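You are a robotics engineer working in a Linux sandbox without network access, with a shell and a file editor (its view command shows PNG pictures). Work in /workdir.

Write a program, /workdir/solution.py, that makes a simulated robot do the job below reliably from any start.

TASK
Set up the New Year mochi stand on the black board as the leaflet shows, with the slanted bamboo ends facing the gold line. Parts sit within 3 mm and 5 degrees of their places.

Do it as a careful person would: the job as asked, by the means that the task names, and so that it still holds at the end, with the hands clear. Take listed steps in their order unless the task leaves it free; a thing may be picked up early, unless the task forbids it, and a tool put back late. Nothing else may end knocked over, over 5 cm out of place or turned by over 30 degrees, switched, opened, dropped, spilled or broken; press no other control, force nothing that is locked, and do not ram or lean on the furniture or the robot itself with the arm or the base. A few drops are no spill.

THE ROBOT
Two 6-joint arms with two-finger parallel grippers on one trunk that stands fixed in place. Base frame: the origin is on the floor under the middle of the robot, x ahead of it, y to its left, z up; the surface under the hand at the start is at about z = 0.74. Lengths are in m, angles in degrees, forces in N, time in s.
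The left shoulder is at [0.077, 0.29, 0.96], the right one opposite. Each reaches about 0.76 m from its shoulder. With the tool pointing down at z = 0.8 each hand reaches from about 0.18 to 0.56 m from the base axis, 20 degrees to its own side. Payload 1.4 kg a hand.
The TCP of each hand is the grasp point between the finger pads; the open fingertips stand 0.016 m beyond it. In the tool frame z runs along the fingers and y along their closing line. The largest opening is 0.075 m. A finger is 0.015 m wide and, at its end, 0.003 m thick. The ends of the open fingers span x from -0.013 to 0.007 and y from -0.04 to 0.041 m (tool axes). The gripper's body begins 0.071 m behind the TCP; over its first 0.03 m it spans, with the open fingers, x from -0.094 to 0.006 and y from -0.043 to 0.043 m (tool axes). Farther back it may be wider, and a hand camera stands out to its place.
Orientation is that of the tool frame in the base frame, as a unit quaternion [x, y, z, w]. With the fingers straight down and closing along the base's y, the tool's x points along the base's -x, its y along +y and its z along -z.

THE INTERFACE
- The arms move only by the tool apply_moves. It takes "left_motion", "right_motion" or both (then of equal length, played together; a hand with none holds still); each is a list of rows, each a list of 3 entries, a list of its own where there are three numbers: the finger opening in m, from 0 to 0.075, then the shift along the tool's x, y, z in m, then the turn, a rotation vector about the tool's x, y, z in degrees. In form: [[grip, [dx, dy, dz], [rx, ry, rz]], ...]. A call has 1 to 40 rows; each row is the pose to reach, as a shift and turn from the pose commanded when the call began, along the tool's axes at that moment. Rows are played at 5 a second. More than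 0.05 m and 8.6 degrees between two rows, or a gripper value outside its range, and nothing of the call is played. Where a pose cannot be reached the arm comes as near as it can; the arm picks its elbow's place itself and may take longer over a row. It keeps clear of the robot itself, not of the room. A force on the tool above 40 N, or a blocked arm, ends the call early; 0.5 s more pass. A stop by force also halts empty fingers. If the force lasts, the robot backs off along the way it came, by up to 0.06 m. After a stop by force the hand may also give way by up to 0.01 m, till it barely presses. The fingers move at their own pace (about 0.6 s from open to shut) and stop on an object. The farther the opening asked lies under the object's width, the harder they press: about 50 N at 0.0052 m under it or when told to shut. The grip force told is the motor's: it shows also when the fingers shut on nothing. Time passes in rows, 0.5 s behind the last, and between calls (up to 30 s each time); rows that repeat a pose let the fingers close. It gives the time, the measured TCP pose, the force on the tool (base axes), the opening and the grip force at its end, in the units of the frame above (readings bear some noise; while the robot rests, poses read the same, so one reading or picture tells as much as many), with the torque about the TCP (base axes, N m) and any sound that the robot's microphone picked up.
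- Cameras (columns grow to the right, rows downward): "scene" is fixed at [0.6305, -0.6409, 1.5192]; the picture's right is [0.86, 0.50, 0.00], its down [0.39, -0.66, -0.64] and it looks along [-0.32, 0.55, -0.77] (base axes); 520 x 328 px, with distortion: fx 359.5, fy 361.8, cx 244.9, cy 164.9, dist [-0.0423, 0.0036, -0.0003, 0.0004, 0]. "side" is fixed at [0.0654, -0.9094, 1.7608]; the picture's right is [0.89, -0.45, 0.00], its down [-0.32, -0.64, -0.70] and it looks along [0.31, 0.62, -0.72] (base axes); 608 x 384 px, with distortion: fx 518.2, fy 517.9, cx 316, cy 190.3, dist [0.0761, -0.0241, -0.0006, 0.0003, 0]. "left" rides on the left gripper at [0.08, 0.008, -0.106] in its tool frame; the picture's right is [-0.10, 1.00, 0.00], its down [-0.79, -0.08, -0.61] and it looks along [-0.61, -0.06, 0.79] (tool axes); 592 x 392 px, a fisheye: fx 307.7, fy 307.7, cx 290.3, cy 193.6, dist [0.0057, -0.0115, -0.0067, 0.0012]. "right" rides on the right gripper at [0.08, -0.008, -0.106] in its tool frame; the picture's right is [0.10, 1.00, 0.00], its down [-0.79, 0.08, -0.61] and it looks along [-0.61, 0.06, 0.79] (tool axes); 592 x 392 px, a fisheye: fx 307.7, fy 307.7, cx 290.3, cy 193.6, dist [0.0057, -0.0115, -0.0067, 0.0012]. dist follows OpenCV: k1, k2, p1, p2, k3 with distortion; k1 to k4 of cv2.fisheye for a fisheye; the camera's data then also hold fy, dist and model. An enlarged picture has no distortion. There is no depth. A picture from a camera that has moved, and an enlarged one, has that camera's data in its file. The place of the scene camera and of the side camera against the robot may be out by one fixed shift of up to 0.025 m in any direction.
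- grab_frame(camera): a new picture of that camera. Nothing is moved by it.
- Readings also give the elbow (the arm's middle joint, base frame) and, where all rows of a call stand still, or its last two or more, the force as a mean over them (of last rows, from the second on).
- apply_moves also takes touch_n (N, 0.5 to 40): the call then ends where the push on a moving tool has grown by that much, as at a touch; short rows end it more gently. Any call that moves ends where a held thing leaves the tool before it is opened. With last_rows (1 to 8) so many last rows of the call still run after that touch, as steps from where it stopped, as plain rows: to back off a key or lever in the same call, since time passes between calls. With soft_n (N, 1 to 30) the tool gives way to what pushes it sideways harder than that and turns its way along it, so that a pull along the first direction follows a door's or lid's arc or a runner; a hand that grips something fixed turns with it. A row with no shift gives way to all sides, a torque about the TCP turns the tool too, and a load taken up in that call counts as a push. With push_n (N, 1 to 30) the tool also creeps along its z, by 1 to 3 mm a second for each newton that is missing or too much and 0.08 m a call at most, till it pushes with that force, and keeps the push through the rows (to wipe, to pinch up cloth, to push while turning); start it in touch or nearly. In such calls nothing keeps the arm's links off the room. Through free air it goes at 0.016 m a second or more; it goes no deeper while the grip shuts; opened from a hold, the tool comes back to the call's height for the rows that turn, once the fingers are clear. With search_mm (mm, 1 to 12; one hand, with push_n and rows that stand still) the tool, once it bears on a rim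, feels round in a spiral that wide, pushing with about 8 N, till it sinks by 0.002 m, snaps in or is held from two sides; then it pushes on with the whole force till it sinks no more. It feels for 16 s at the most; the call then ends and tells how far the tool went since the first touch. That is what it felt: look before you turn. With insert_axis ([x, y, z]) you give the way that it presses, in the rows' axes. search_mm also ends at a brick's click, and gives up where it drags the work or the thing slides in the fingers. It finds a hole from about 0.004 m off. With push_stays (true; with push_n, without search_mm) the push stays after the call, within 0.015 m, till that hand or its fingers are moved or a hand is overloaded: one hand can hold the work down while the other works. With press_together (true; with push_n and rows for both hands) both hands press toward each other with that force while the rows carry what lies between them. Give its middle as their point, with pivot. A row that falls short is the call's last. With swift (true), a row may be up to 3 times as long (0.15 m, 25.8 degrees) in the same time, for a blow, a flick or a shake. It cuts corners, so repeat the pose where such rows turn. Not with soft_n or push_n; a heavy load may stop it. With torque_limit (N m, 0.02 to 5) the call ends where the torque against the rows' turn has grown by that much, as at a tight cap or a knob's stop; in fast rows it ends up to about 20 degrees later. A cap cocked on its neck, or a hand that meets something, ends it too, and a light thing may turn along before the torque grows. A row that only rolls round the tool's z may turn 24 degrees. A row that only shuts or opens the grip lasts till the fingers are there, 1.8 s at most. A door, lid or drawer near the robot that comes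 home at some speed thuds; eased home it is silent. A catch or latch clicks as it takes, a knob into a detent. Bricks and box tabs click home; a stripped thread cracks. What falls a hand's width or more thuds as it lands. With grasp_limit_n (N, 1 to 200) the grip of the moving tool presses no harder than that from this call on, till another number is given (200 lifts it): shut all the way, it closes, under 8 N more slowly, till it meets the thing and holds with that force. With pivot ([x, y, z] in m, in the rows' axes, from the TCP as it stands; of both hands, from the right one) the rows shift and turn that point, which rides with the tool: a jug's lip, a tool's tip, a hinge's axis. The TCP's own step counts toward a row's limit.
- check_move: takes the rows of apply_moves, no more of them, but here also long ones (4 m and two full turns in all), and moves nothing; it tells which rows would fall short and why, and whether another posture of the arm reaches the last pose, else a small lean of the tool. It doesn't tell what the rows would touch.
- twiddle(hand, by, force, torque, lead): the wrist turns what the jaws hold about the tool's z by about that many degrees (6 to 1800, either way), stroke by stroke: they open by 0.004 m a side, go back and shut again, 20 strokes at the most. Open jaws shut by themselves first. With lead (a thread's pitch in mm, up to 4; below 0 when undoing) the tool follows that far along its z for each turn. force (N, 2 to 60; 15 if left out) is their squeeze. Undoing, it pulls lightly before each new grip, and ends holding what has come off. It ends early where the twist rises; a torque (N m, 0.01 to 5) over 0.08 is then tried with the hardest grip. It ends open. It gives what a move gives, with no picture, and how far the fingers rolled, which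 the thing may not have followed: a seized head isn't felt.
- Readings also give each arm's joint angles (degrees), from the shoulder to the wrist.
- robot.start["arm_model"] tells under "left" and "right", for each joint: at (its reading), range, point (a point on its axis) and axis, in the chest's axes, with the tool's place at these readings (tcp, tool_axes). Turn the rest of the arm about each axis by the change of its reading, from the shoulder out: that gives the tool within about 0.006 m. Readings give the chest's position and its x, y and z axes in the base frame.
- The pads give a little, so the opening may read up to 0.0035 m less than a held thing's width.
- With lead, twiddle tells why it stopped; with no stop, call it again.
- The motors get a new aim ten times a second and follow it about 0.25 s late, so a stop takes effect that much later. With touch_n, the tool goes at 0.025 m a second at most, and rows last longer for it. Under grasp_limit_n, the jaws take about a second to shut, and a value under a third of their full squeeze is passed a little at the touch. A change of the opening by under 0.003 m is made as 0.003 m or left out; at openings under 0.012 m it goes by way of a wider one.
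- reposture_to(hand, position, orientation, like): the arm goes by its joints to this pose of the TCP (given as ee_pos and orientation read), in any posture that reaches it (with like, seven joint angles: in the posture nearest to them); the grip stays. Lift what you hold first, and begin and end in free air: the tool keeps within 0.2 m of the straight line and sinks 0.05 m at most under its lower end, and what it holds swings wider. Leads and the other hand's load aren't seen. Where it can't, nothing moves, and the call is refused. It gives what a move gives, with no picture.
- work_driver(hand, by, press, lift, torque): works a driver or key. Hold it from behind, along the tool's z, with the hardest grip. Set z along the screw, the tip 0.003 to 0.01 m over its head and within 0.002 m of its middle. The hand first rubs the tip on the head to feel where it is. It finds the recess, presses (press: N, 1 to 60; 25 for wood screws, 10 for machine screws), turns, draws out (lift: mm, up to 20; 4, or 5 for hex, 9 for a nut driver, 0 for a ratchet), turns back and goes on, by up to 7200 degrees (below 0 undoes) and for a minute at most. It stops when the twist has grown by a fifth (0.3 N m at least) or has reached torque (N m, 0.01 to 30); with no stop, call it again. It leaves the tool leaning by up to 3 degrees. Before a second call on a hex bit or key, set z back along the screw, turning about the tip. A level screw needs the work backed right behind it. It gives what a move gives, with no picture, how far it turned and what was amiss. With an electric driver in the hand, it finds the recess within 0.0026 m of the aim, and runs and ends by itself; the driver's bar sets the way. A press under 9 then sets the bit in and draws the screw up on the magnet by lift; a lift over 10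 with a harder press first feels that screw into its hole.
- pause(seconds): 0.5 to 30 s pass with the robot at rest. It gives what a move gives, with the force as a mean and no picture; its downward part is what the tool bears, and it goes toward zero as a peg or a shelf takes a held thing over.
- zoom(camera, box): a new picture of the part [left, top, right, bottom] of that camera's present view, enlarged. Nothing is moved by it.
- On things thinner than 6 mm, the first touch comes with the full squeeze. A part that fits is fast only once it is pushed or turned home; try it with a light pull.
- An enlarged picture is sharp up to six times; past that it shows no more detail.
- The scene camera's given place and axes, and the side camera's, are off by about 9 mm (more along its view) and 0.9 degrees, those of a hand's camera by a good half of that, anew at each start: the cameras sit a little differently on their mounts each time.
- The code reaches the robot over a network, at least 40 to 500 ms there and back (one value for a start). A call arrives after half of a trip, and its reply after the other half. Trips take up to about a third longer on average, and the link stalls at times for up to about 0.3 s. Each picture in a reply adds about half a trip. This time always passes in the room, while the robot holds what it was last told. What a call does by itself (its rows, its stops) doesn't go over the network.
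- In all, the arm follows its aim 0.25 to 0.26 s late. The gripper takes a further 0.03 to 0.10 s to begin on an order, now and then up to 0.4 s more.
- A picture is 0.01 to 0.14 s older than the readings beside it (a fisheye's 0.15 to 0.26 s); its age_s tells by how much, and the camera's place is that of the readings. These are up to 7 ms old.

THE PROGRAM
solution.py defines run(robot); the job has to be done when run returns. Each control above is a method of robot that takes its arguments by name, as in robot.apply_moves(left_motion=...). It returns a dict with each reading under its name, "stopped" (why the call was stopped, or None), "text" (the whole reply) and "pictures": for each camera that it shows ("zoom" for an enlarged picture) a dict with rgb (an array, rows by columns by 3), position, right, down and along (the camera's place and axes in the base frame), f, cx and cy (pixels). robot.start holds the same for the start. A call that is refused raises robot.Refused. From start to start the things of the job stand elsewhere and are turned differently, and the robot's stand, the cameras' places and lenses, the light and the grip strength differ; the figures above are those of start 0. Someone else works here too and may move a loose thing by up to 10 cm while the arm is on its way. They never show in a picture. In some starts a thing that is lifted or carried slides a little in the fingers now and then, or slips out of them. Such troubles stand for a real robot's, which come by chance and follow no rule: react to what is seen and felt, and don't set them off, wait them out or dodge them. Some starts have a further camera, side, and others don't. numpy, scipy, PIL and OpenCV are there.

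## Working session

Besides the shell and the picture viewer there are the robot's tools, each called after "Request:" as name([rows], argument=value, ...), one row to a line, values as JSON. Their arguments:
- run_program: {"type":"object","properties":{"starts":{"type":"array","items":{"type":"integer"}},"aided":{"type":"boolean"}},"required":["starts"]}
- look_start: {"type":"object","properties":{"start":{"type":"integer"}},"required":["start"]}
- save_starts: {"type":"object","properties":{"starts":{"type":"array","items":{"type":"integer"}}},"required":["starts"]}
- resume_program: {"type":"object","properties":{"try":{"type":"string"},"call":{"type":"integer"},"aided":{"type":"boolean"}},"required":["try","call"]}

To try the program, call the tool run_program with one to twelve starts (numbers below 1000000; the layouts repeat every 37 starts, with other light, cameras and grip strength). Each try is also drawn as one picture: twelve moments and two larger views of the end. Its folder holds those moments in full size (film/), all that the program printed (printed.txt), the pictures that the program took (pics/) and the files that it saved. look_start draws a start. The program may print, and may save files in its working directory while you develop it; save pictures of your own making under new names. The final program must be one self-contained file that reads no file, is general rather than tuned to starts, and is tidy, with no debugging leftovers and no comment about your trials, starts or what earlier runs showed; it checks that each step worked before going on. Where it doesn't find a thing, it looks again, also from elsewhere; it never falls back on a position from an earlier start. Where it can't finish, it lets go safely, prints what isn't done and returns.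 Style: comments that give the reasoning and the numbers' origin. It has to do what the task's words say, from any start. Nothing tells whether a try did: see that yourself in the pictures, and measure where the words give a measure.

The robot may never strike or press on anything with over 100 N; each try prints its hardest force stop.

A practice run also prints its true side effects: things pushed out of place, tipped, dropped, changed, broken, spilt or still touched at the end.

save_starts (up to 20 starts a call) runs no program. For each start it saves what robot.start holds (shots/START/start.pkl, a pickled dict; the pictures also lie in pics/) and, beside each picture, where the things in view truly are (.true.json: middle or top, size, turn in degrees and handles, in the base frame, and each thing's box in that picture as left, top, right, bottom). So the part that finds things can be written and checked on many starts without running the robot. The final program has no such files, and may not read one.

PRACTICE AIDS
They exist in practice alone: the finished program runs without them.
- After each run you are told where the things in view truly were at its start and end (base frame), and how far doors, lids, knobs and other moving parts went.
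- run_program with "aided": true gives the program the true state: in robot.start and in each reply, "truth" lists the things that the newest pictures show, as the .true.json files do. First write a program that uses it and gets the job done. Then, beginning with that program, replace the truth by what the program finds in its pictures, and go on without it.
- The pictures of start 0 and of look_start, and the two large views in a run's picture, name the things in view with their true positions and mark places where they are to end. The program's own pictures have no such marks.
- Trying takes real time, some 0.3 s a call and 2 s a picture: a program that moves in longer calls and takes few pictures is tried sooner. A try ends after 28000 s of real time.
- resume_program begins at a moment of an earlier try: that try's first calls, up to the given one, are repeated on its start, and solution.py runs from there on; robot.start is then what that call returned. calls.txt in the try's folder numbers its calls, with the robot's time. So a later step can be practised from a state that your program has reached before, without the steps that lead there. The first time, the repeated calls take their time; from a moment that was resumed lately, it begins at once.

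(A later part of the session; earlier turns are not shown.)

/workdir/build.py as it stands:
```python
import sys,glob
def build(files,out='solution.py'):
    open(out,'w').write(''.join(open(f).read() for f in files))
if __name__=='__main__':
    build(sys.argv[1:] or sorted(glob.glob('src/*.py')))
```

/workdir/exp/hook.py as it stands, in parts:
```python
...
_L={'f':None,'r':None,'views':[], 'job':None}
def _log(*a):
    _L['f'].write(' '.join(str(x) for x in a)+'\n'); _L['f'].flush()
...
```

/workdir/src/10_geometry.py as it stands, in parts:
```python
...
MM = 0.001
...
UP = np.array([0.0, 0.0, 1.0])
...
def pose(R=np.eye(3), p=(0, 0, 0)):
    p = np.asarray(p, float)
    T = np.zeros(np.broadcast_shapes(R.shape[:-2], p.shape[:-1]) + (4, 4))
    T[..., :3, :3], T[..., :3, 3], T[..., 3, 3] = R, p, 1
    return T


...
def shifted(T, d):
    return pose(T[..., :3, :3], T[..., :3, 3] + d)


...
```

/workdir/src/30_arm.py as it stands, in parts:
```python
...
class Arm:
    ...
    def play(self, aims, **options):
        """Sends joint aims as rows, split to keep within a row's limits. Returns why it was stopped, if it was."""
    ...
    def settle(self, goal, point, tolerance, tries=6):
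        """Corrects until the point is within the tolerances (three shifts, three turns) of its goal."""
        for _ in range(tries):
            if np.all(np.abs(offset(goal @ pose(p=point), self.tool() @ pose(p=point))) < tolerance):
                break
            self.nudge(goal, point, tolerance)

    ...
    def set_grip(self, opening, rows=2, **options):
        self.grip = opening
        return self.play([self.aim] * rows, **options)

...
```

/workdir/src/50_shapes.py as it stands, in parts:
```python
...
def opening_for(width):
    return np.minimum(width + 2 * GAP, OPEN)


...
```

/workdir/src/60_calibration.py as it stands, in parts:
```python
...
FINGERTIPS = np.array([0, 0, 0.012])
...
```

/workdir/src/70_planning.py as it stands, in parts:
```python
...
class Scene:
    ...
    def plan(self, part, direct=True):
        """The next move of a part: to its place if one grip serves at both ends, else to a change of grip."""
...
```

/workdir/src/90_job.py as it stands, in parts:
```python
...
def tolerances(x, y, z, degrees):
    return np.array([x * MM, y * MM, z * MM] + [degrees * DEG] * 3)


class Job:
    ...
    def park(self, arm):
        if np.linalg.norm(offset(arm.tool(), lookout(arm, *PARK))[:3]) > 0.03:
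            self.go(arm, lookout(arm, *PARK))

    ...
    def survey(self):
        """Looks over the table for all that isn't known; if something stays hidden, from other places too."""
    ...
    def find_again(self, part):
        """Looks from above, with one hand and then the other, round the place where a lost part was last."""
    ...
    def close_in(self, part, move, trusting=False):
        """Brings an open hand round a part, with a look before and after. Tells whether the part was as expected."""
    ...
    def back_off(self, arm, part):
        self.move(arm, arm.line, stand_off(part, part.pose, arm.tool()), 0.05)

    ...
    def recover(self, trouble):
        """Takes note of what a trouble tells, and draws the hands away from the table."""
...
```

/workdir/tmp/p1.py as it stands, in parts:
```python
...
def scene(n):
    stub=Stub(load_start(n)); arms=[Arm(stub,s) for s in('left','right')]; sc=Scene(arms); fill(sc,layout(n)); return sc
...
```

```bash
cd /workdir && cat src/50_shapes.py && cat exp/x1.py && diff bak/src_ctx9/90_job.py src/90_job.py | head -150
```

```text
# ---------------------------------------------------------------- the things and the hand
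# Sizes are in mm, measured in close pictures from several sides. A part's origin is the middle of
# its foot, and its axes are the board's once it stands in its place: x away from the gold line.

def square(half, z):
    return rectangle((-half, half), (-half, half), z)


def circle(radius, z, x=0, y=0):
    return ellipse([x, y, z], [radius, 0, 0], [0, radius, 0])


def quarters(points):
    return [np.array(points, float) @ turn(2, k * np.pi / 2).T for k in range(4)]


def octagon(half, corner, z):
    return np.vstack(quarters([(half, -corner, z), (half, corner, z)]))


def stroke(a, b, outward, kind, step=2):
    return edge_points(MM * np.array([a]), MM * np.array([b]), unit(np.array([outward], float)), kind, step * MM)


def board_shape():
    """The origin is the middle of the red block, on the board's top face."""
    slab = cuboid((-70, 82), (-130, 130), (-22, 0))
    block = Solid(MM * np.vstack([square(22.2, 0), square(22.2, 8.6), square(21, 10)]))
    gold = [figure(circle(r, 0.5, y=y), WARM, 3, hollow=r < 22) for y in (-98, 98) for r in (24.1, 19.9)]
    gold += [figure(rectangle((-64.1, -59.7), (-122.2, 122.2), 0.5), WARM, 4)]
    gold += [figure(rectangle((62, 70.2), y, 0.5), WARM) for y in ((7.6, 20.1), (-20.1, -7.6))]
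    return Shape([slab, block], gold, [(block, RED), (slab, COOL)], 3)


def pedestal_shape():
    section = (28, 0), (28, 48), (24.4, 48), (23.05, 47.2), (23.05, 0)
    walls = [Solid(MM * wall) for wall in quarters([(x, s * x, z) for s in (1, -1) for x, z in section])]
    marks = [figure(square(28, 48), LIGHT), figure(square(23.05, 47.2), LIGHT, hollow=True)]
    marks += [figure(dot, RED, 1.5) for dot in quarters(ellipse([28.2, 0, 24], [0, 9.1, 0], [0, 0, 9.1]))]
    marks += [stroke(a, b, a * [1, 1, 0], ANY) for a, b in quarters([(28, 28, 2), (28, 28, 46)])]
    return Shape(walls, marks)


def dish_shape():
    outer, inner = octagon(52, 36.4, 26), octagon(48.7, 33.95, 26)
    walls = [Solid(MM * np.array([(x, y, z) for x, y, _ in (outer[i - 1], outer[i], inner[i - 1], inner[i])
                                  for z in (8.2, 26)])) for i in range(8)]
    floor = Solid(MM * np.vstack([octagon(52, 36.4, 8.2), octagon(52, 36.4, 11.9)]))
    marks = [figure(outer, LIGHT, 3), figure(inner, LIGHT, 3, hollow=True), figure(octagon(52, 36.4, 8.2), ANY, 3)]
    marks += [figure(np.vstack(quarters([(r, 0, 12.4)])), RED, 3, hollow=r < 40) for r in (47.4, 39)]
    return Shape(walls + [floor, cuboid((-22, 22), (-22, 22), (0, 8.2))], marks)


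def mochi_shape(radius, height):
    """Two quarter ellipses that meet at 0.45 of the height, between a flat foot and a flat top."""
    arc = np.linspace(0, np.pi / 2, 7)
    profile = [(0.89 + 0.11 * np.cos(a), 0.45 - 0.375 * np.sin(a)) for a in arc[::2]]
    profile += [(0.52 + 0.48 * np.cos(a), 0.45 + 0.567 * np.sin(a)) for a in arc[1:]]
    body = lathe(np.array(profile) * (radius, height), sides=40)
    return Shape([body], outlines=[(body, PALE)], step=1.5)


def squashed(shape, direction, ratio):
    """A mochi in the grip: it narrows along the closing line and keeps its other sizes."""
    body = Solid(shape.corners @ (np.eye(3) - (1 - ratio) * np.outer(direction, direction)))
    return Shape([body], outlines=[(body, PALE)], step=1.5)


def orange_shape():
    body = lathe([(9.7, 0), (15.4, 9.9), (15.55, 15.75), (12.6, 22.65), (8.4, 24.5)], sides=40)
    leaf = Solid(MM * np.array([(s * half, -along, z) for along, half in ((0, 0), (5, 4.05), (11.1, 3.6), (15.1, 0))
                                for s in (1, -1) for z in (25.8, 26.4)]))
    return Shape([body, leaf], outlines=[(body, WARM), (leaf, GREEN)], step=1)


def posy_shape():
    pot = lathe([(18, 0), (18, 29.4), (17.3, 30.1)], sides=32)
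    stalks, marks = [], [figure(circle(16.9, 30.3), GREEN)]
    for z, way in itertools.product((13.5, 22.5), (1, -1)):  # the two cords round the pot
        marks.append(figure(circle(18.3, z + way), DARK))
        marks[-1][:, 6:9] = way * UP
    for middle in (6.9, 0, 92.3), (-4.16, 6.62, 74.3), (-4.16, -6.62, 62.3):
        def cut(r, middle=np.array(middle)):
            return ellipse(middle, [r, 0, 1.486 * r], [0, r, 0], 24)
        stalks.append(Solid(MM * np.vstack([cut(6.1), cut(6.1) * [1, 1, 0] + [0, 0, 30.1]])))
        marks += [figure(cut(r) + [0, 0, 0.2], LIGHT, 1.5, hollow=r < 5) for r in (6, 3.76)]
    return Shape([pot] + stalks, marks, [(stalk, GREEN) for stalk in stalks] + [(pot, ANY)])


FAN_HUB = np.array([0, 0, 108.3])


def fan_shape():
    """The leaf has ten ribs, red and gold by turns, with the two middle ones red."""
    angles = np.linspace(-65, 65, 11) * DEG
    rim = FAN_HUB + 52 * np.c_[0 * angles, np.sin(angles), np.cos(angles)]
    leaf = Solid(MM * np.vstack([np.vstack([rim, FAN_HUB]) + [x, 0, 0] for x in (1.5, -1.5)]))
    stem = cuboid((-2, 2), (-5, 5), (0, 116))
    marks = [stroke(0.7 * FAN_HUB + 0.3 * rim[i] + [x, 0, 0], rim[i] + [x, 0, 0],
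                    way * np.array([0, np.cos(angles[i]), -np.sin(angles[i])]), RED, 3)
             for x in (1.6, -1.6) for i, way in zip((1, 2, 3, 4, 6, 7, 8, 9), itertools.cycle((1, -1)))]
    return Shape([leaf, stem], marks, [(leaf, WARM), (stem, RED)])


IN_HOLDER, HOLDER_DEPTH = standing(0, 0, 7 * MM), 27 * MM  # the fan's pose in its stone holder, and how deep that is


def holder_shape():
    stone = cuboid((-28, 28), (-33, 33), (0, 34))
    return Shape([stone], outlines=[(stone, COOL)])


def leaflet_shape():
    tent = Solid(MM * np.array([(x, y, z) for y in (-210, 210) for x, z in ((-96.5, 0), (96.5, 0), (0, 265))]))
    face = [(-95.8, -210, 2), (-95.8, 210, 2), (0, 210, 265), (0, -210, 265)]
    return Shape([tent], [figure(np.array(face) - [0.5, 0, 0], PALE, 6)])


# The hand, in the tool frame. The fingers are given shut; the first lies on the side of +y.
FINGER_SECTIONS = (16, -6.4, 2.7), (-11.3, -25, 7.5), (-38, -46, 18.7), (-57, -94, 26), (-72, -94, 26)  # z, back, thickness
FINGERS = [[Solid(MM * np.array([(x, side * y, z) for z, back, thick in sections for x in (7, back) for y in (0, thick)]))
            for sections in (FINGER_SECTIONS[:2], FINGER_SECTIONS[1:3], FINGER_SECTIONS[2:])] for side in (1, -1)]
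TIP_CORNERS = MM * np.array([(7, 0, 16), (-6.4, 0, 16)])
PALM = [cuboid((-94, 13), (-44, 44), (-100, -70)), lathe([(32, -200), (32, -100)], (-44, 0), 8)]
CAMERA = [cuboid((-10, 102), (-24, 24), (-150, -103))]


def fingers_shape():
    """The outline of the open fingers, as their own camera sees it."""
    path = np.array([(-41.3, 37.5, -35), (-6.4, 37.5, 15.9), (7, 37.5, 15.5), (7, 40.2, 15.5), (7, 45, -11.3), (7, 54.9, -35)])
    outward = np.array([(-1, 0, 1), (0, 0, 1), (0, 0, 1), (0, 3, 1), (0, 3, 1)])
    marks = [stroke(path[i] * mirror, path[i + 1] * mirror, outward[i] * mirror, DARK, step)
             for mirror in ((1, 1, 1), (1, -1, 1)) for i, step in enumerate((2, 0.8, 0.4, 1.5, 1.5))]
    return Shape(PALM, marks)


def hand_points():
    """Points on the hand for clearance: the place with shut fingers, the side to which it moves as they open, and
    the room it needs, which grows away from the fingertips, as the error of the hand's direction does."""
    groups = [(solid.surface(step), side) for finger, side in zip(FINGERS, (1, -1))
              for solid, step in zip(finger, (6 * MM, 12 * MM, 24 * MM))]
    groups += [(solid.surface(16 * MM), 0) for solid in PALM + CAMERA]
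    points = np.vstack([group for group, _ in groups])
    sides = np.concatenate([np.full(len(group), side) for group, side in groups])
    return points, np.outer(sides, (0, 1, 0)), 0.06 * np.linalg.norm(points - (0, 0, 0.012), axis=1)


HAND_POINTS, HAND_SIDES, HAND_ROOM = hand_points()


# ---------------------------------------------------------------- the parts and how to hold them

GAP = 7 * MM  # between each open finger and the part


def opening_for(width):
    return np.minimum(width + 2 * GAP, OPEN)


def pinch(point, heading, tilt, depth, floor=0):
    """The tool's pose for a grip at a point of a part (mm), that deep between the pads. The fingers close
    level, across the heading, and lean that far along it (degrees); their tips stay above the floor."""
    R = turn(2, heading * DEG) @ turn(1, -tilt * DEG) @ FINGERS_DOWN
    T = pose(R, MM * (np.array(point) - R @ (-0.3 * depth, 0, 16 - depth)))
    return shifted(T, max(0, floor * MM - apply(T, TIP_CORNERS)[:, 2].min()) * UP)


def round_grips(width, height, depth, floor, headings, tilts=range(-20, 51, 10)):
    return [(pinch((0, 0, height), heading, tilt, depth, floor), width) for heading in headings for tilt in tilts]


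def pedestal_wall_grips():
    """By one wall, the hand reaches farther and needs less room."""
    return [(pinch(turn(2, wall * DEG) @ (25.5, 4 * way, 44), wall + 90 * way, tilt, 5), 5)
            for wall in range(0, 360, 90) for way in (1, -1) for tilt in (15, 45, 52)]


def dish_grips():
    """The dish is too wide for the hand, so it is held by its wall; the walls at the corners lie farther out."""
    return [(pinch(turn(2, wall * DEG) @ (60.5 if wall % 90 else 50.35, 0, 20), wall + way, tilt, 5, 15), 3.5)
            for wall in range(0, 360, 45) for way in (90, -90) for tilt in range(-20, 51, 10)]


def fan_grips():
    """By the faces of the leaf, from above or from either side; by a corner of it, which leaves room for
    the other hand; or by the stem's edges, which reaches farther."""
    grips = []
    for way, tilt in itertools.product((1, -1), range(-95, 96, 5)):
        for radius, spoke, depth in [(30, np.clip(tilt, -45, 45), 12)] + [(39, 51 * np.sign(tilt), 10)] * (abs(tilt) >= 35):
            grips.append((pinch(FAN_HUB + turn(0, way * spoke * DEG) @ (0, 0, radius), 90 * way, tilt, depth), 3))
    return grips + [(pinch((0, 0, z), heading, tilt, 6), 10) for heading in (0, 180) for z, tilt in ((72, 60), (72, 70), (80, 75))]


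def flat_fan_grips():
    """By the edges of a stem that lies on the table. It is 4 mm thick, so the fingertips aim 1 mm into the table."""
    tools = [pinch((0, 0, z), 180 * (tilt < 0), tilt, 0) for z in (60, 80) for tilt in (70, 88, 110, -70, -88)]
    return [(shifted(T, (3 * MM - apply(T, TIP_CORNERS)[:, 0].max(), 0, 0)), 10) for T in tools]


class Thing:
    def __init__(self, name, shape, patch=None):
        self.name, self.shape, self.patch, self.pose = name, shape, patch, None
        self.box = np.array(list(itertools.product(*zip(shape.corners.min(0), shape.corners.max(0)))))
        points = np.vstack([solid.surface(8 * MM) for solid in shape.solids])
        self.points = points[np.unique(np.floor(points / (8 * MM)), axis=0, return_index=True)[1]]


class Part(Thing):
    """A part of the stand. Places: its foot on the board (mm). Turns: how many headings look the same.
    Sink: how deep it goes into or over what carries it (mm). Squeeze: the grip's limit (N).
    Leans: how it can lie after a fall (degrees); the spare grips are for that."""

    def __init__(self, name, shape, patch, places, turns, sink, squeeze, grips, leans=(), spare=()):
        super().__init__(name, shape, patch)
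        self.turns, self.sink, self.squeeze, self.free_shape = turns, sink * MM, squeeze, shape
        self.places = np.array([standing(*MM * np.array(place), k * 2 * np.pi / turns)
                                for place in places for k in range(turns)])
        tools, widths = map(np.array, zip(*grips, *spare))
        hands = apply(tools, HAND_POINTS + HAND_SIDES * opening_for(MM * widths)[:, None, None] / 2)
        clear = distances(hands, HAND_ROOM, [(np.eye(4), shape.solids)])[:, 1] > 0
        clear &= PALM[0].distance(apply(inv(tools), shape.corners)).min(1) > 8 * MM
        self.grips, self.widths = tools[clear], MM * widths[clear]
        # What speaks against each grip, for each arm; it grows when a move with that grip fails.
        self.doubts = np.array([[0.0] * len(grips) + [2.0] * len(spare)] * 2)[:, clear]
        self.middle = self.box.mean(0) * UP
        self.leans, self.soft = leans, "mochi" in name
        self.done, self.lost = False, False
        self.tries, self.miss = 0, np.inf  # how often it was put in its place, and its last misplacement there

    def doubt(self, arm, grip):
        apart = offset(self.grips, grip) / ([15 * MM] * 3 + [25 * DEG] * 3)
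        self.doubts[int(arm.side == "right")] += np.exp(-np.sum(apart ** 2, 1))

    def alike(self, T, other):
        """Of the poses that look like T, the one whose heading is nearest to another pose's."""
        turned = yaw_of(inv(T) @ other)
        return T @ standing(0, 0, 0, turned - (0 if self.turns > 4 else wrap(turned, 2 * np.pi / self.turns)))

    def resting(self, R):
        """The poses in which the part, turned by a stack of rotations, rests on the level 0, its patch over the origin."""
        lowest = (R[..., 2, :] @ self.shape.corners.T).min(-1)
        return pose(R, -R[..., 2] * (1, 1, 0) * self.patch.height * MM - lowest[..., None] * UP)

    def rests(self, lean):
        """The ways to rest with this lean, 30 degrees apart: rolled so that it lies lowest, and in any heading."""
        rolls = self.resting(turn(1, lean * DEG) @ turn(2, np.arange(0, 360 // self.turns, 30) * DEG))
        rolls = rolls[rolls[:, 2, 3] < rolls[:, 2, 3].min() + 1.5 * MM]
        return (pose(turn(2, np.arange(0, 360 if lean else 1, 30) * DEG))[:, None] @ rolls).reshape(-1, 4, 4)

    def tumbled(self, T):
        """All the ways to rest with the middle where it is at T."""
        rests = np.vstack([self.rests(lean) for lean in (0, *self.leans)])
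        return shifted(rests, ((T - rests) @ pose(p=self.middle))[:, :3, 3])


def parts_in_order():
    """The parts in the leaflet's order. Soft food keeps a dent from 7 N on, and the grip passes a low limit a little."""
    return [Part("pedestal", pedestal_shape(), Patch(IS_DARK, 30, (900, 7000)), [(0, 0, 0)], 4, 10, 25,
                 round_grips(56, 28, 14, 10, range(0, 360, 90), range(-20, 31, 10)),  # leaning farther, the camera loses its rim
                 [90], round_grips(56, 24, 10, 0, range(0, 360, 90), (40, 50, 60, 88, 110, -70)) + pedestal_wall_grips()),
            Part("dish", dish_shape(), Patch(IS_WHITE, 13, (700, 4000)), [(0, 0, 40.5)], 4, 8, 50, dish_grips()),
            Part("large mochi", mochi_shape(29, 23), Patch(IS_WHITE, 12, (900, 3500)), [(0, 0, 52.5)], 20, 0, 6,
                 round_grips(57, 10, 8, 2, range(0, 360, 18))),
            Part("small mochi", mochi_shape(22, 19), Patch(IS_WHITE, 10, (500, 2200)), [(0, 0, 75.8)], 20, 0, 6,
                 round_grips(43, 8, 7, 1.5, range(0, 360, 18))),
            Part("orange", orange_shape(), Patch(IS_ORANGE, 11, (200, 1500)), [(0, 0, 93.6)], 1, 0, 3,
                 round_grips(30, 13, 7, 4, range(18, 378, 36)),
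                 [60, 90, 113], round_grips(30, 13, 7, 4, range(0, 360, 30), (65, 88, 125, -70, -100))),
            Part("fan", fan_shape(), Patch(IS_RED, 122, (700, 5500)), [(66, 0, -16.2)], 1, 17, 50,
                 fan_grips(), [90], flat_fan_grips()),
            *(Part("posy", posy_shape(), Patch(IS_GREEN, 52, (300, 2500)), [(0, 98, -6.3), (0, -98, -6.3)], 1, 7, 25,
                   round_grips(36, 19, 8, 10, range(0, 360, 15), range(10, 61, 10)),
                   [90], round_grips(36, 19, 8, 10, range(0, 360, 20), (88, 110, -70))) for _ in range(2))]

def _work(job):
    sc=job.scene; job.survey()
    def attempt(f):
        try: f()
        except job.troubles as t:
            with contextlib.suppress(*job.troubles): job.recover(t)
    def cycle(part,direct):
        sc.due=lambda:part
        held=sc.hand_with(part)
        if part.lost and part.pose is not None and not held: job.find_again(part)
        if part.pose is None: return
        job.deliver(part,sc.plan(part,direct) if held else job.take(part,direct),direct)
    for part in sc.parts[2:4]:
        for i in range(3): attempt(lambda:cycle(part,False))
    for i in range(5):
        attempt(lambda:cycle(sc.fan,True))
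        if sc.fan.pose is None: break
        if sc.in_slot():
            _L['r'].pause(seconds=5); _peek(None,job.arms[0],1); _peek(None,job.arms[1],1)
    return ['experiment']
Job.work=_work
_wrap(Arm,'line',after=lambda r,s,T,v:v==0.008 and _log('  sway',_at(),_v6(offset(s.tool(),T))))
_wrap(Arm,'relax',before=lambda s:_L.update(T=s.tool()),after=lambda r,s:_log('  relax',_at(),_v6(offset(s.tool(),_L['T'])),np.round(_L['r'].last[s.side+'_contact_force'],1)))
11a12,14
> # A mochi gives by about 2 mm for each newton, so a force limit may let the fingers sink in deep enough to dent it.
> # They go to this share of its width instead, where it presses back with 3 to 4 N.
> SOFT_GRIP = 0.85
42a46,48
>                 if hand.load and abs(hand.width - hand.closed_to) > 5 * MM:
>                     self.find_load(hand)
>                     raise Trouble(f"the {hand.load.name} has slid far in the fingers")
155c161
<         if "mochi" in part.name:
---
>         if part.soft:
167a174,182
>     def find_load(self, arm):
>         """Measures a load that the fingers have caught by a thinner piece, as a posy by its stalks, turning it."""
>         part = arm.load
>         guesses = [shifted(part.pose, -drop * MM * UP) @ standing(0, 0, 0, yaw * DEG)
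>                    for drop in (30, 15, 45, 60) for yaw in (0, -25, 25)]
>         seen = self.look([arm], part, spread(3, 5, 4, 15), lambda _: guesses)
>         self.note(part, guesses[0] if seen is None else seen)
>         arm.closed_to, arm.first_hold = arm.width, arm.hold
> 
205c220
<         arm.set_grip(0, 3, grasp_limit_n=part.squeeze)
---
>         arm.set_grip(SOFT_GRIP * move.width if part.soft else 0, 3, grasp_limit_n=part.squeeze)
208,211d222
<         for _ in range(3):  # a mochi gives by 4.5 mm or more; fingertips that rub on the table stall before that
<             if "mochi" in part.name and arm.width > move.width - 3.5 * MM:
<                 arm.line(shifted(arm.tool(), MM * UP), 0.004)
<                 arm.await_fingers()
222c233,234
<         arm.load, arm.span, part.done, self.setbacks = part, move.width, False, 0
---
>         arm.load, arm.span, arm.closed_to = part, move.width, arm.width
>         part.done, self.setbacks = False, 0
312a325,326
>                 if miss(LET_GO)[2] > 8 * MM and not self.scene.on_board(part):  # it hangs lower than thought, and has landed
>                     return self.release(arm, shifted(part.pose, -miss(0)[2] * UP))
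321d334
<         """The fan balances on a foot 4 mm thick, so it comes to rest between the fingers before they open wide."""
324,325c337,340
<         if part is self.scene.fan:
<             arm.set_grip(arm.span + CAGE, 6)
---
>         if part.sink:
>             arm.relax()
>         if part is self.scene.fan and self.scene.in_slot():
>             self.stand_fan_up(arm, inv(arm.hold), arm.span)
328a344,350
>     def stand_fan_up(self, arm, grip, width):
>         """With its foot at the back of the slot, the fan falls forward by 3 degrees. So between nearly shut fingers it is
>         tipped back by 2 degrees, which levers the foot to the front wall, and then brought upright against that wall."""
>         arm.set_grip(width + CAGE, 4)
>         for back in (6, -2.5) if width < 5 * MM else ():
>             self.move(arm, arm.line, self.scene.fan.pose @ pose(p=(back * MM, 0, 0)) @ grip, 0.008)
> 
330c352
<         """Tipped by over 1.3 degrees, the fan falls against the side of its slot. Nearly shut fingers stand it up again."""
---
>         """Stands up a fan that leans forward or back in its slot, without lifting it."""
335,337d356
<             arm.settle(move.goal @ move.grip, FINGERTIPS, tolerances(0.7, 5, 5, 3), 5)
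<             arm.set_grip(move.width + CAGE, 8)
<             arm.set_grip(opening_for(move.width))
338a358,359
>             self.stand_fan_up(arm, move.grip, move.width)
>             arm.set_grip(opening_for(move.width))
355,356c376,377
<             part.tries += 1
<             part.done = self.scene.misplacement(part, seen) < (ACCEPTED if part.tries < 4 else 1 if part.tries < 7 else 3)
---
>             part.tries, part.miss = part.tries + 1, self.scene.misplacement(part, seen)
>             part.done = part.miss < (ACCEPTED if part.tries < 4 else 1 if part.tries < 7 else 3)
388c409
<         return self.scene.misplacement(part, seen) < (3 if part.tries >= 7 else 1.5 if covered else 1)
---
>         return self.scene.misplacement(part, seen) < (3 if part.miss >= 1 else 1.5 if covered else 1)
408c429
<         elif due is scene.fan and scene.in_slot() and due.tries % 3:
---
>         elif due is scene.fan and scene.tipped_in_slot() and due.tries % 3:
462c483
<         left = [part.name for part in self.scene.parts if not part.done or part.tries >= 7]
---
>         left = [part.name for part in self.scene.parts if not part.done or part.miss >= 1]
```

```bash
cd /workdir && for d in runs/026_*; do echo $d; grep CYC $d/log.txt | awk 'NR%4==1' | cut -c1-110; done; grep -n "mochi\|squeeze" bak/src_ctx9/50_shapes.py | tail -8
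```

```text
runs/026_start74
CYC 0 l 51.5/2.2(1.6) P50.2/2.2 50.2/2.3(1.0) 50.2/2.5(1.0)
CYC 0 l 50.1/6.7(1.4) P49.0/2.8 49.0/2.2(1.1) 49.0/2.1(1.0)
CYC 0 l 48.9/3.0(1.7) P48.8/2.3 48.8/1.9(1.0) 48.8/2.0(1.0)
CYC 0 l 49.4/2.2(1.8) P49.4/2.2 49.4/1.8(1.1) 49.4/2.2(1.0)
CYC 0 l 48.3/2.9(1.9) P48.3/2.4 48.3/2.5(1.0) 48.3/3.4(1.1)
CYC 0 l 49.2/2.1(1.8) P49.2/2.7 49.3/2.5(1.0) 49.3/2.4(1.0)
CYC 0 l 49.0/2.7(1.6) P48.9/2.1 48.9/2.2(1.0) 48.9/2.5(1.1)
CYC 0 l 49.1/2.0(1.7) P49.1/1.9 49.1/1.8(1.0) 49.0/1.8(1.1)
CYC 0 s 38.2/2.2(1.5) P38.2/2.4 38.2/2.0(1.0) 38.2/2.5(1.0)
CYC 0 s 37.5/2.0(1.6) P37.6/2.6 37.6/2.0(1.0) 37.6/2.0(1.0)
CYC 0 s 37.0/2.8(1.6) P37.0/2.8 37.0/2.9(1.1) 37.0/2.5(1.0)
CYC 0 s 37.5/1.9(1.7) P37.5/2.3 37.5/1.9(1.0) 37.5/2.7(1.0)
runs/026_start75
CYC 1 l 50.8/2.3(2.3) 50.8/2.3(1.4) 50.8/2.8(1.5)
CYC 1 l 50.6/2.4(2.6) 50.6/1.9(1.4) 50.6/2.5(1.5)
CYC 1 l 49.9/2.4(2.6) 50.0/2.5(1.4) 50.0/3.4(1.4)
CYC 1 l 51.7/2.0(2.0) 51.7/1.6(1.4) 51.8/1.9(1.5)
CYC 1 l 49.1/2.1(2.2) 49.3/2.1(1.5) 49.3/1.8(1.5)
CYC 1 l 50.0/1.4(2.6) 50.0/2.0(1.5) 50.0/1.0(1.4)
CYC 1 l 48.8/2.2(2.0) 48.8/2.5(1.4) 48.8/2.2(1.4)
CYC 1 l 50.6/1.7(2.0) 50.6/2.3(1.4) 50.6/1.2(1.5)
CYC 1 s 39.4/1.7(2.4) 39.4/1.9(1.3) 39.2/1.6(1.4)
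CYC 1 s 35.8/15.3(2.6) 32.0/5.0(2.1) 32.2/5.5(1.3)
CYC 1 s 34.6/5.8(2.9) 34.0/3.7(1.5) 34.0/3.4(1.5)
CYC 1 s 34.6/2.4(2.4) 34.6/1.2(1.4) 34.6/1.7(1.5)
runs/026_start77
CYC 2 l 49.8/2.9(3.4) 49.8/3.0(1.2) 49.8/2.8(1.2)
CYC 2 l 49.8/2.7(3.5) 49.8/3.1(1.2) 49.8/3.6(1.3)
CYC 2 l 50.9/2.6(3.5) 50.9/2.4(1.3) 50.9/2.5(1.2)
CYC 2 l 51.3/2.2(3.7) 51.3/1.6(1.2) 51.3/2.0(1.2)
CYC 2 l 51.9/2.5(3.5) 51.9/2.3(1.3) 51.9/2.3(1.2)
CYC 2 l 52.4/1.4(3.4) 52.4/1.6(1.2) 52.4/1.3(1.2)
CYC 2 l 49.6/2.8(3.8) 49.6/3.3(1.2) 49.6/3.2(1.2)
CYC 2 l 50.2/2.7(3.4) 50.2/3.2(1.5) 50.2/2.7(1.2)
CYC 2 s 37.8/1.9(3.5) 37.8/2.0(1.2) 37.8/1.6(1.3)
CYC 2 s 36.3/2.7(3.7) 36.3/2.5(1.3) 36.3/2.5(1.2)
CYC 2 s 36.9/2.3(3.7) 36.9/2.3(1.2) 36.9/2.5(1.2)
CYC 2 s 36.5/2.5(3.6) 36.5/2.8(1.3) 36.5/2.4(1.2)
runs/026_start81
CYC 3 l 53.4/1.3(1.2) 52.8/2.3(1.5) 52.7/1.7(1.0)
CYC 3 l 52.6/5.6(1.0) 51.8/2.0(1.0) 51.8/2.3(1.0)
CYC 3 l 52.7/8.9(1.2) 51.2/2.3(0.9) 51.3/2.2(1.0)
CYC 3 l 52.2/5.2(1.2) 51.5/1.5(1.0) 51.5/1.4(1.0)
CYC 3 l 51.3/3.4(1.2) 50.9/2.1(1.0) 50.9/2.0(1.0)
CYC 3 l 51.8/8.5(1.4) 49.6/3.4(1.0) 49.6/2.8(1.0)
CYC 3 l 51.0/4.5(1.2) 50.3/2.2(1.0) 50.3/1.8(1.0)
CYC 3 l 49.5/8.0(1.4) 48.5/2.9(1.0) 48.5/2.7(1.0)
CYC 3 s 39.3/2.3(1.2) 39.0/0.0(1.5) 39.0/0.0(1.0)
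CYC 3 s 30.6/4.9(2.2) 30.6/4.7(1.0) 30.6/4.1(1.0)
CYC 3 s 32.9/9.9(1.6) 31.5/2.9(1.0) 31.4/2.3(1.0)
CYC 3 s 32.4/1.6(1.6) 31.8/0.1(1.5) 31.8/0.6(1.0)
runs/026_start84
CYC 4 s 40.0/2.6(6.6) 40.0/1.9(1.1) 40.0/1.6(1.1)
CYC 4 s 36.7/2.7(1.6) 36.7/2.2(1.1) 36.7/2.2(1.1)
CYC 4 s 36.4/2.7(1.6) 36.4/3.0(1.2) 36.4/2.4(1.0)
CYC 4 s 36.4/2.9(1.9) 36.4/3.0(1.1) 36.4/3.1(1.1)
runs/026_start85
CYC 5 l 58.0/0.0(0.8) 55.1/0.1(0.8) 51.3/1.3(1.4) 48.7/2.3(1.1) 48.7/2.4(1.0)
CYC 5 l 58.6/0.0(1.3) 55.7/0.0(1.3) 51.9/1.0(1.1) 48.4/3.1(1.0) 48.4/2.6(1.0)
CYC 5 l 57.7/0.1(1.2) 54.5/0.6(1.3) 50.8/1.4(1.0) 48.4/2.0(1.4) 48.4/2.9(1.0)
CYC 5 l 58.0/0.1(0.8) 55.1/0.5(1.3) 51.3/0.7(0.8) 48.7/1.8(1.1) 48.7/2.7(1.0)
CYC 5 l 57.4/0.0(1.3) 54.5/0.4(0.8) 50.8/1.6(0.8) 48.1/2.0(0.9) 48.1/2.7(1.0)
CYC 5 l 58.3/0.0(1.3) 55.4/0.1(1.3) 51.6/0.7(1.1) 48.1/2.4(0.8) 48.1/2.5(1.0)
CYC 5 l 58.0/0.1(1.2) 55.1/0.1(1.4) 51.9/0.2(1.2) 48.4/1.1(1.2) 48.4/1.3(0.9)
CYC 5 l 57.7/0.0(1.3) 54.8/0.0(1.3) 51.9/0.5(1.3) 48.1/1.3(1.2) 48.1/0.9(1.0)
56:def mochi_shape(radius, height):
66:    """A mochi in the grip: it narrows along the closing line and keeps its other sizes."""
209:    def __init__(self, name, shape, patch, places, turns, sink, squeeze, grips, leans=(), spare=()):
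211:        self.turns, self.sink, self.squeeze, self.free_shape = turns, sink * MM, squeeze, shape
256:            Part("large mochi", mochi_shape(29, 23), Patch(IS_WHITE, 12, (900, 3500)), [(0, 0, 52.5)], 20, 0, 3,
258:            Part("small mochi", mochi_shape(22, 19), Patch(IS_WHITE, 10, (500, 2200)), [(0, 0, 75.8)], 20, 0, 3,
```

```bash
cd /workdir && cat > exp/x3.py <<'EOF'

def _work(job):
    sc=job.scene; job.survey(); R=_L['r']
    S=_STRAT(job)
    lim,share,rows=[(2.2,.85,10),(2.2,.85,10),(3,.86,6),(2,.88,6),(2.2,0,12),(2.2,.80,10)][S]
    for part,N in (sc.parts[2],70),(sc.parts[3],70):
        sc.due=lambda:part
        ok=False
        for _ in range(3):
            try:
                if part.lost: job.find_again(part)
                move=sc.plan(part,False); arm=move.arm; job.park(arm.other)
                ok=job.close_in(part,move,_>0)
                if ok: break
            except job.troubles as t:
                with contextlib.suppress(*job.troubles): job.recover(t)
        if not ok: _log('skip'); continue
        arm.settle(shifted(part.pose@move.grip,MM*UP),FINGERTIPS,tolerances(2,2,1,4),3)
        def call(g,rows,**k):
            t=R.t; arm.grip=g; arm.play([arm.aim]*rows,**k); out.append('%.1f/%.1f(%.1f)'%(arm.width/MM,arm.squeeze,R.t-t))
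        w=move.width
        for i in range(N):
            out=[]
            call(w+8*MM,1,grasp_limit_n=lim); call(w+4*MM,1); out=[]
            call(share*w,rows,grasp_limit_n=lim); call(share*w,8)
            _log('CYC',S,part.name[0],' '.join(out))
        arm.set_grip(opening_for(w)); job.back_off(arm,part)
    return ['experiment %d'%S]
Job.work=_work
def _STRAT(job):
    x=job.scene.parts[0].pose[0,3]-job.scene.board.pose[0,3], job.scene.parts[0].pose[1,3]-job.scene.board.pose[1,3]
    table={0:(.035,.333),1:(-.123,-.025),3:(-.053,.422),7:(-.004,.39),10:(-.067,.234),11:(-.131,.404)}
    return int(np.argmin([np.hypot(x[0]-a,x[1]-b) for a,b in table.values()]))
EOF
python3 build.py src/*.py exp/hook.py exp/x3.py
```

```text
(no output)
```

Request:
run_program(starts=[111,112,114,118,121,122])

```text
start 111: the program ran to its end; ended at 1110 s after 601 calls; force stops 0; side effects: ny small broken; picture: runs/027_start111/film.png
truly, at the start (base frame, m): wooden pedestal middle [0.487, 0.238, 0.764], turned 9.0 degrees; offering dish middle [0.378, 0.134, 0.753], turned -95.0 degrees; large round mochi middle [0.345, -0.281, 0.751], turned -64.0 degrees; small round mochi middle [0.45, -0.319, 0.749], turned 103.0 degrees; little orange middle [0.328, -0.056, 0.752], turned 90.0 degrees; paper fan middle [0.547, -0.341, 0.827], turned -122.0 degrees; bamboo posy middle [0.321, 0.301, 0.791], turned -132.0 degrees; bamboo posy middle [0.348, -0.434, 0.791], turned -126.0 degrees; stone holder middle [0.548, -0.341, 0.757], turned -122.0 degrees; teacup lid middle [0.32, -0.74, 0.755], turned 90.0 degrees; lacquer board middle [0.458, -0.095, 0.756], turned -90.0 degrees
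truly, at the end (base frame, m): wooden pedestal middle [0.487, 0.238, 0.764], turned 9.0 degrees; offering dish middle [0.378, 0.134, 0.753], turned -95.0 degrees; large round mochi middle [0.364, -0.284, 0.751], turned -56.0 degrees; small round mochi middle [0.458, -0.32, 0.749], turned 112.0 degrees; little orange middle [0.328, -0.056, 0.752], turned 90.0 degrees; paper fan middle [0.547, -0.341, 0.827], turned -122.0 degrees; bamboo posy middle [0.321, 0.301, 0.791], turned -132.0 degrees; bamboo posy middle [0.348, -0.434, 0.791], turned -126.0 degrees; stone holder middle [0.548, -0.341, 0.757], turned -122.0 degrees; lacquer board middle [0.458, -0.095, 0.756], turned -90.0 degrees; thumb nut middle [0.352, 0.535, 0.749], turned 90.0 degrees; thumb nut middle [0.352, 0.615, 0.749], turned 90.0 degrees; mochi stand leaflet middle [0.727, -0.187, 0.873], turned -87.0 degrees; wooden pusher middle [0.442, 0.515, 0.768], turned 90.0 degrees; wooden pusher middle [0.442, 0.6, 0.768], turned 90.0 degrees; wooden pusher middle [0.522, 0.565, 0.768], turned 90.0 degrees
experiment 0

start 112: the program ran to its end; ended at 1063 s after 602 calls; force stops 0; side effects: ny small broken; picture: runs/027_start112/film.png
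truly, at the start (base frame, m): wooden pedestal middle [0.379, 0.03, 0.764], turned 28.0 degrees; offering dish middle [0.535, 0.331, 0.753], turned 95.0 degrees; large round mochi middle [0.506, -0.322, 0.751], turned -127.0 degrees; small round mochi middle [0.472, -0.138, 0.749], turned -167.0 degrees; little orange middle [0.35, 0.127, 0.752], turned 64.0 degrees; paper fan middle [0.583, -0.207, 0.827], turned -90.0 degrees; bamboo posy middle [0.408, 0.388, 0.791], turned 28.0 degrees; bamboo posy middle [0.377, -0.094, 0.791], turned -167.0 degrees; teacup lid middle [0.37, -0.59, 0.755], turned 90.0 degrees; blue teacup middle [0.34, -0.7, 0.773], turned 90.0 degrees; lacquer board middle [0.508, 0.055, 0.756], turned -90.0 degrees; wooden saucer middle [0.47, -0.68, 0.748], turned 90.0 degrees; stone holder middle [0.584, -0.207, 0.757], turned -90.0 degrees
truly, at the end (base frame, m): wooden pedestal middle [0.379, 0.03, 0.764], turned 28.0 degrees; offering dish middle [0.535, 0.331, 0.753], turned 95.0 degrees; large round mochi middle [0.51, -0.323, 0.751], turned -125.0 degrees; small round mochi middle [0.385, -0.168, 0.749], turned 179.0 degrees; little orange middle [0.35, 0.127, 0.752], turned 64.0 degrees; paper fan middle [0.583, -0.207, 0.827], turned -90.0 degrees; bamboo posy middle [0.408, 0.388, 0.791], turned 28.0 degrees; bamboo posy middle [0.377, -0.094, 0.791], turned -167.0 degrees; stone holder middle [0.584, -0.207, 0.757], turned -90.0 degrees; lacquer board middle [0.508, 0.055, 0.756], turned -90.0 degrees; thumb nut middle [0.402, 0.685, 0.749], turned 90.0 degrees; wooden pusher middle [0.492, 0.665, 0.768], turned 90.0 degrees; thumb nut middle [0.402, 0.765, 0.749], turned 90.0 degrees; teacup lid middle [0.37, -0.59, 0.755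], turned 90.0 degrees; wooden pusher middle [0.492, 0.75, 0.768], turned 90.0 degrees; mochi stand leaflet middle [0.766, 0.028, 0.873], turned -92.0 degrees
experiment 1

start 114: the program ran to its end; ended at 945 s after 599 calls; force stops 0; side effects: ny large broken; ny small broken; picture: runs/027_start114/film.png
truly, at the start (base frame, m): wooden pedestal middle [0.399, 0.427, 0.764], turned 128.0 degrees; offering dish middle [0.565, 0.303, 0.753], turned -111.0 degrees; large round mochi middle [0.35, -0.227, 0.751], turned 178.0 degrees; small round mochi middle [0.606, -0.316, 0.749], turned 107.0 degrees; little orange middle [0.314, 0.037, 0.752], turned -41.0 degrees; paper fan middle [0.493, -0.303, 0.827], turned -117.0 degrees; bamboo posy middle [0.389, 0.219, 0.791], turned -6.0 degrees; bamboo posy middle [0.316, -0.108, 0.791], turned 9.0 degrees; lacquer board middle [0.458, 0.005, 0.756], turned -90.0 degrees; stone holder middle [0.494, -0.303, 0.757], turned -117.0 degrees; mochi stand leaflet middle [0.735, -0.005, 0.873], turned -89.0 degrees; wooden pusher middle [0.442, 0.615, 0.768], turned 90.0 degrees
truly, at the end (base frame, m): wooden pedestal middle [0.399, 0.427, 0.764], turned 128.0 degrees; offering dish middle [0.565, 0.303, 0.753], turned -111.0 degrees; large round mochi middle [0.353, -0.234, 0.751], turned 171.0 degrees; small round mochi middle [0.604, -0.313, 0.749], turned 110.0 degrees; little orange middle [0.314, 0.037, 0.752], turned -41.0 degrees; paper fan middle [0.493, -0.303, 0.827], turned -117.0 degrees; bamboo posy middle [0.389, 0.219, 0.791], turned -6.0 degrees; bamboo posy middle [0.316, -0.108, 0.791], turned 9.0 degrees; stone holder middle [0.494, -0.303, 0.757], turned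 -117.0 degrees; thumb nut middle [0.352, 0.635, 0.749], turned 90.0 degrees; wooden pusher middle [0.442, 0.615, 0.768], turned 90.0 degrees; thumb nut middle [0.352, 0.715, 0.749], turned 90.0 degrees; mochi stand leaflet middle [0.735, -0.005, 0.873], turned -89.0 degrees; lacquer board middle [0.458, 0.005, 0.756], turned -90.0 degrees; wooden pusher middle [0.442, 0.7, 0.768], turned 90.0 degrees; wooden pusher middle [0.522, 0.665, 0.768], turned 90.0 degrees
experiment 2

start 118: the program ran to its end; ended at 1095 s after 598 calls; force stops 0; side effects: ny small broken; picture: runs/027_start118/film.png
truly, at the start (base frame, m): wooden pedestal middle [0.448, 0.345, 0.764], turned -73.0 degrees; offering dish middle [0.338, 0.34, 0.753], turned -81.0 degrees; large round mochi middle [0.412, -0.438, 0.751], turned 53.0 degrees; small round mochi middle [0.325, -0.284, 0.749], turned -18.0 degrees; little orange middle [0.338, -0.167, 0.752], turned 81.0 degrees; paper fan middle [0.547, -0.241, 0.827], turned -110.0 degrees; bamboo posy middle [0.316, 0.003, 0.791], turned 118.0 degrees; bamboo posy middle [0.342, -0.071, 0.791], turned -13.0 degrees; lacquer board middle [0.458, -0.045, 0.756], turned -90.0 degrees; stone holder middle [0.548, -0.241, 0.757], turned -110.0 degrees; mochi stand leaflet middle [0.673, 0.043, 0.873], turned -82.0 degrees
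truly, at the end (base frame, m): wooden pedestal middle [0.448, 0.345, 0.764], turned -73.0 degrees; offering dish middle [0.338, 0.34, 0.753], turned -81.0 degrees; large round mochi middle [0.412, -0.438, 0.751], turned 52.0 degrees; small round mochi middle [0.326, -0.283, 0.749], turned -18.0 degrees; little orange middle [0.338, -0.167, 0.752], turned 81.0 degrees; paper fan middle [0.547, -0.241, 0.827], turned -110.0 degrees; bamboo posy middle [0.316, 0.003, 0.791], turned 118.0 degrees; bamboo posy middle [0.342, -0.071, 0.791], turned -13.0 degrees; stone holder middle [0.548, -0.241, 0.757], turned -110.0 degrees; lacquer board middle [0.458, -0.045, 0.756], turned -90.0 degrees; thumb nut middle [0.352, 0.585, 0.749], turned 90.0 degrees; thumb nut middle [0.352, 0.665, 0.749], turned 90.0 degrees; wooden pusher middle [0.442, 0.565, 0.768], turned 90.0 degrees; wooden pusher middle [0.442, 0.65, 0.768], turned 90.0 degrees; wooden pusher middle [0.522, 0.615, 0.768], turned 90.0 degrees; teacup lid middle [0.32, -0.69, 0.755], turned 90.0 degrees
experiment 3

start 121: the program ran to its end; ended at 1230 s after 598 calls; force stops 0; side effects: ny small broken; picture: runs/027_start121/film.png
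truly, at the start (base frame, m): wooden pedestal middle [0.385, 0.189, 0.764], turned -107.0 degrees; offering dish middle [0.506, 0.368, 0.753], turned -80.0 degrees; large round mochi middle [0.397, -0.375, 0.751], turned -114.0 degrees; small round mochi middle [0.294, -0.103, 0.749], turned 179.0 degrees; little orange middle [0.509, -0.293, 0.752], turned -86.0 degrees; paper fan middle [0.587, -0.32, 0.827], turned -114.0 degrees; bamboo posy middle [0.361, 0.274, 0.791], turned 72.0 degrees; bamboo posy middle [0.32, -0.208, 0.791], turned -25.0 degrees; lacquer board middle [0.458, -0.045, 0.756], turned -90.0 degrees; stone holder middle [0.589, -0.32, 0.757], turned -114.0 degrees; mochi stand leaflet middle [0.696, 0.019, 0.873], turned -86.0 degrees
truly, at the end (base frame, m): wooden pedestal middle [0.385, 0.189, 0.764], turned -107.0 degrees; offering dish middle [0.506, 0.368, 0.753], turned -80.0 degrees; large round mochi middle [0.397, -0.331, 0.751], turned -128.0 degrees; small round mochi middle [0.296, -0.105, 0.749], turned -180.0 degrees; little orange middle [0.509, -0.293, 0.752], turned -86.0 degrees; paper fan middle [0.587, -0.32, 0.827], turned -114.0 degrees; bamboo posy middle [0.361, 0.274, 0.791], turned 72.0 degrees; bamboo posy middle [0.32, -0.208, 0.791], turned -25.0 degrees; lacquer board middle [0.458, -0.045, 0.756], turned -90.0 degrees; thumb nut middle [0.352, 0.585, 0.749], turned 90.0 degrees; thumb nut middle [0.352, 0.665, 0.749], turned 90.0 degrees; wooden pusher middle [0.442, 0.565, 0.768], turned 90.0 degrees; wooden pusher middle [0.442, 0.65, 0.768], turned 90.0 degrees; stone holder middle [0.589, -0.32, 0.757], turned -114.0 degrees; wooden pusher middle [0.522, 0.615, 0.768], turned 90.0 degrees; mochi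 stand leaflet middle [0.696, 0.019, 0.873], turned -86.0 degrees
experiment 4

start 122: the program ran to its end; ended at 1144 s after 602 calls; force stops 0; side effects: none; picture: runs/027_start122/film.png
truly, at the start (base frame, m): wooden pedestal middle [0.371, 0.409, 0.764], turned -151.0 degrees; offering dish middle [0.452, 0.243, 0.753], turned -99.0 degrees; large round mochi middle [0.449, -0.218, 0.751], turned -18.0 degrees; small round mochi middle [0.533, -0.242, 0.749], turned 176.0 degrees; little orange middle [0.475, -0.371, 0.752], turned -43.0 degrees; paper fan middle [0.637, -0.271, 0.827], turned -95.0 degrees; bamboo posy middle [0.369, 0.022, 0.791], turned -75.0 degrees; bamboo posy middle [0.546, -0.368, 0.791], turned 27.0 degrees; lacquer board middle [0.508, 0.005, 0.756], turned -90.0 degrees; teacup lid middle [0.37, -0.64, 0.755], turned 90.0 degrees; blue teacup middle [0.34, -0.75, 0.773], turned 90.0 degrees; mochi stand leaflet middle [0.709, 0.114, 0.873], turned -87.0 degrees; wooden saucer middle [0.47, -0.73, 0.748], turned 90.0 degrees
truly, at the end (base frame, m): wooden pedestal middle [0.371, 0.409, 0.764], turned -151.0 degrees; offering dish middle [0.452, 0.243, 0.753], turned -99.0 degrees; large round mochi middle [0.451, -0.218, 0.751], turned -23.0 degrees; small round mochi middle [0.532, -0.249, 0.749], turned 178.0 degrees; little orange middle [0.475, -0.371, 0.752], turned -43.0 degrees; paper fan middle [0.637, -0.271, 0.827], turned -95.0 degrees; bamboo posy middle [0.369, 0.022, 0.791], turned -75.0 degrees; bamboo posy middle [0.546, -0.368, 0.791], turned 27.0 degrees; stone holder middle [0.639, -0.271, 0.757], turned -95.0 degrees; lacquer board middle [0.508, 0.005, 0.756], turned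 -90.0 degrees; thumb nut middle [0.402, 0.635, 0.749], turned 90.0 degrees; thumb nut middle [0.402, 0.715, 0.749], turned 90.0 degrees; wooden pusher middle [0.492, 0.615, 0.768], turned 90.0 degrees; wooden pusher middle [0.492, 0.7, 0.768], turned 90.0 degrees; mochi stand leaflet middle [0.709, 0.114, 0.873], turned -87.0 degrees; teacup lid middle [0.37, -0.64, 0.755], turned 90.0 degrees
experiment 5
```

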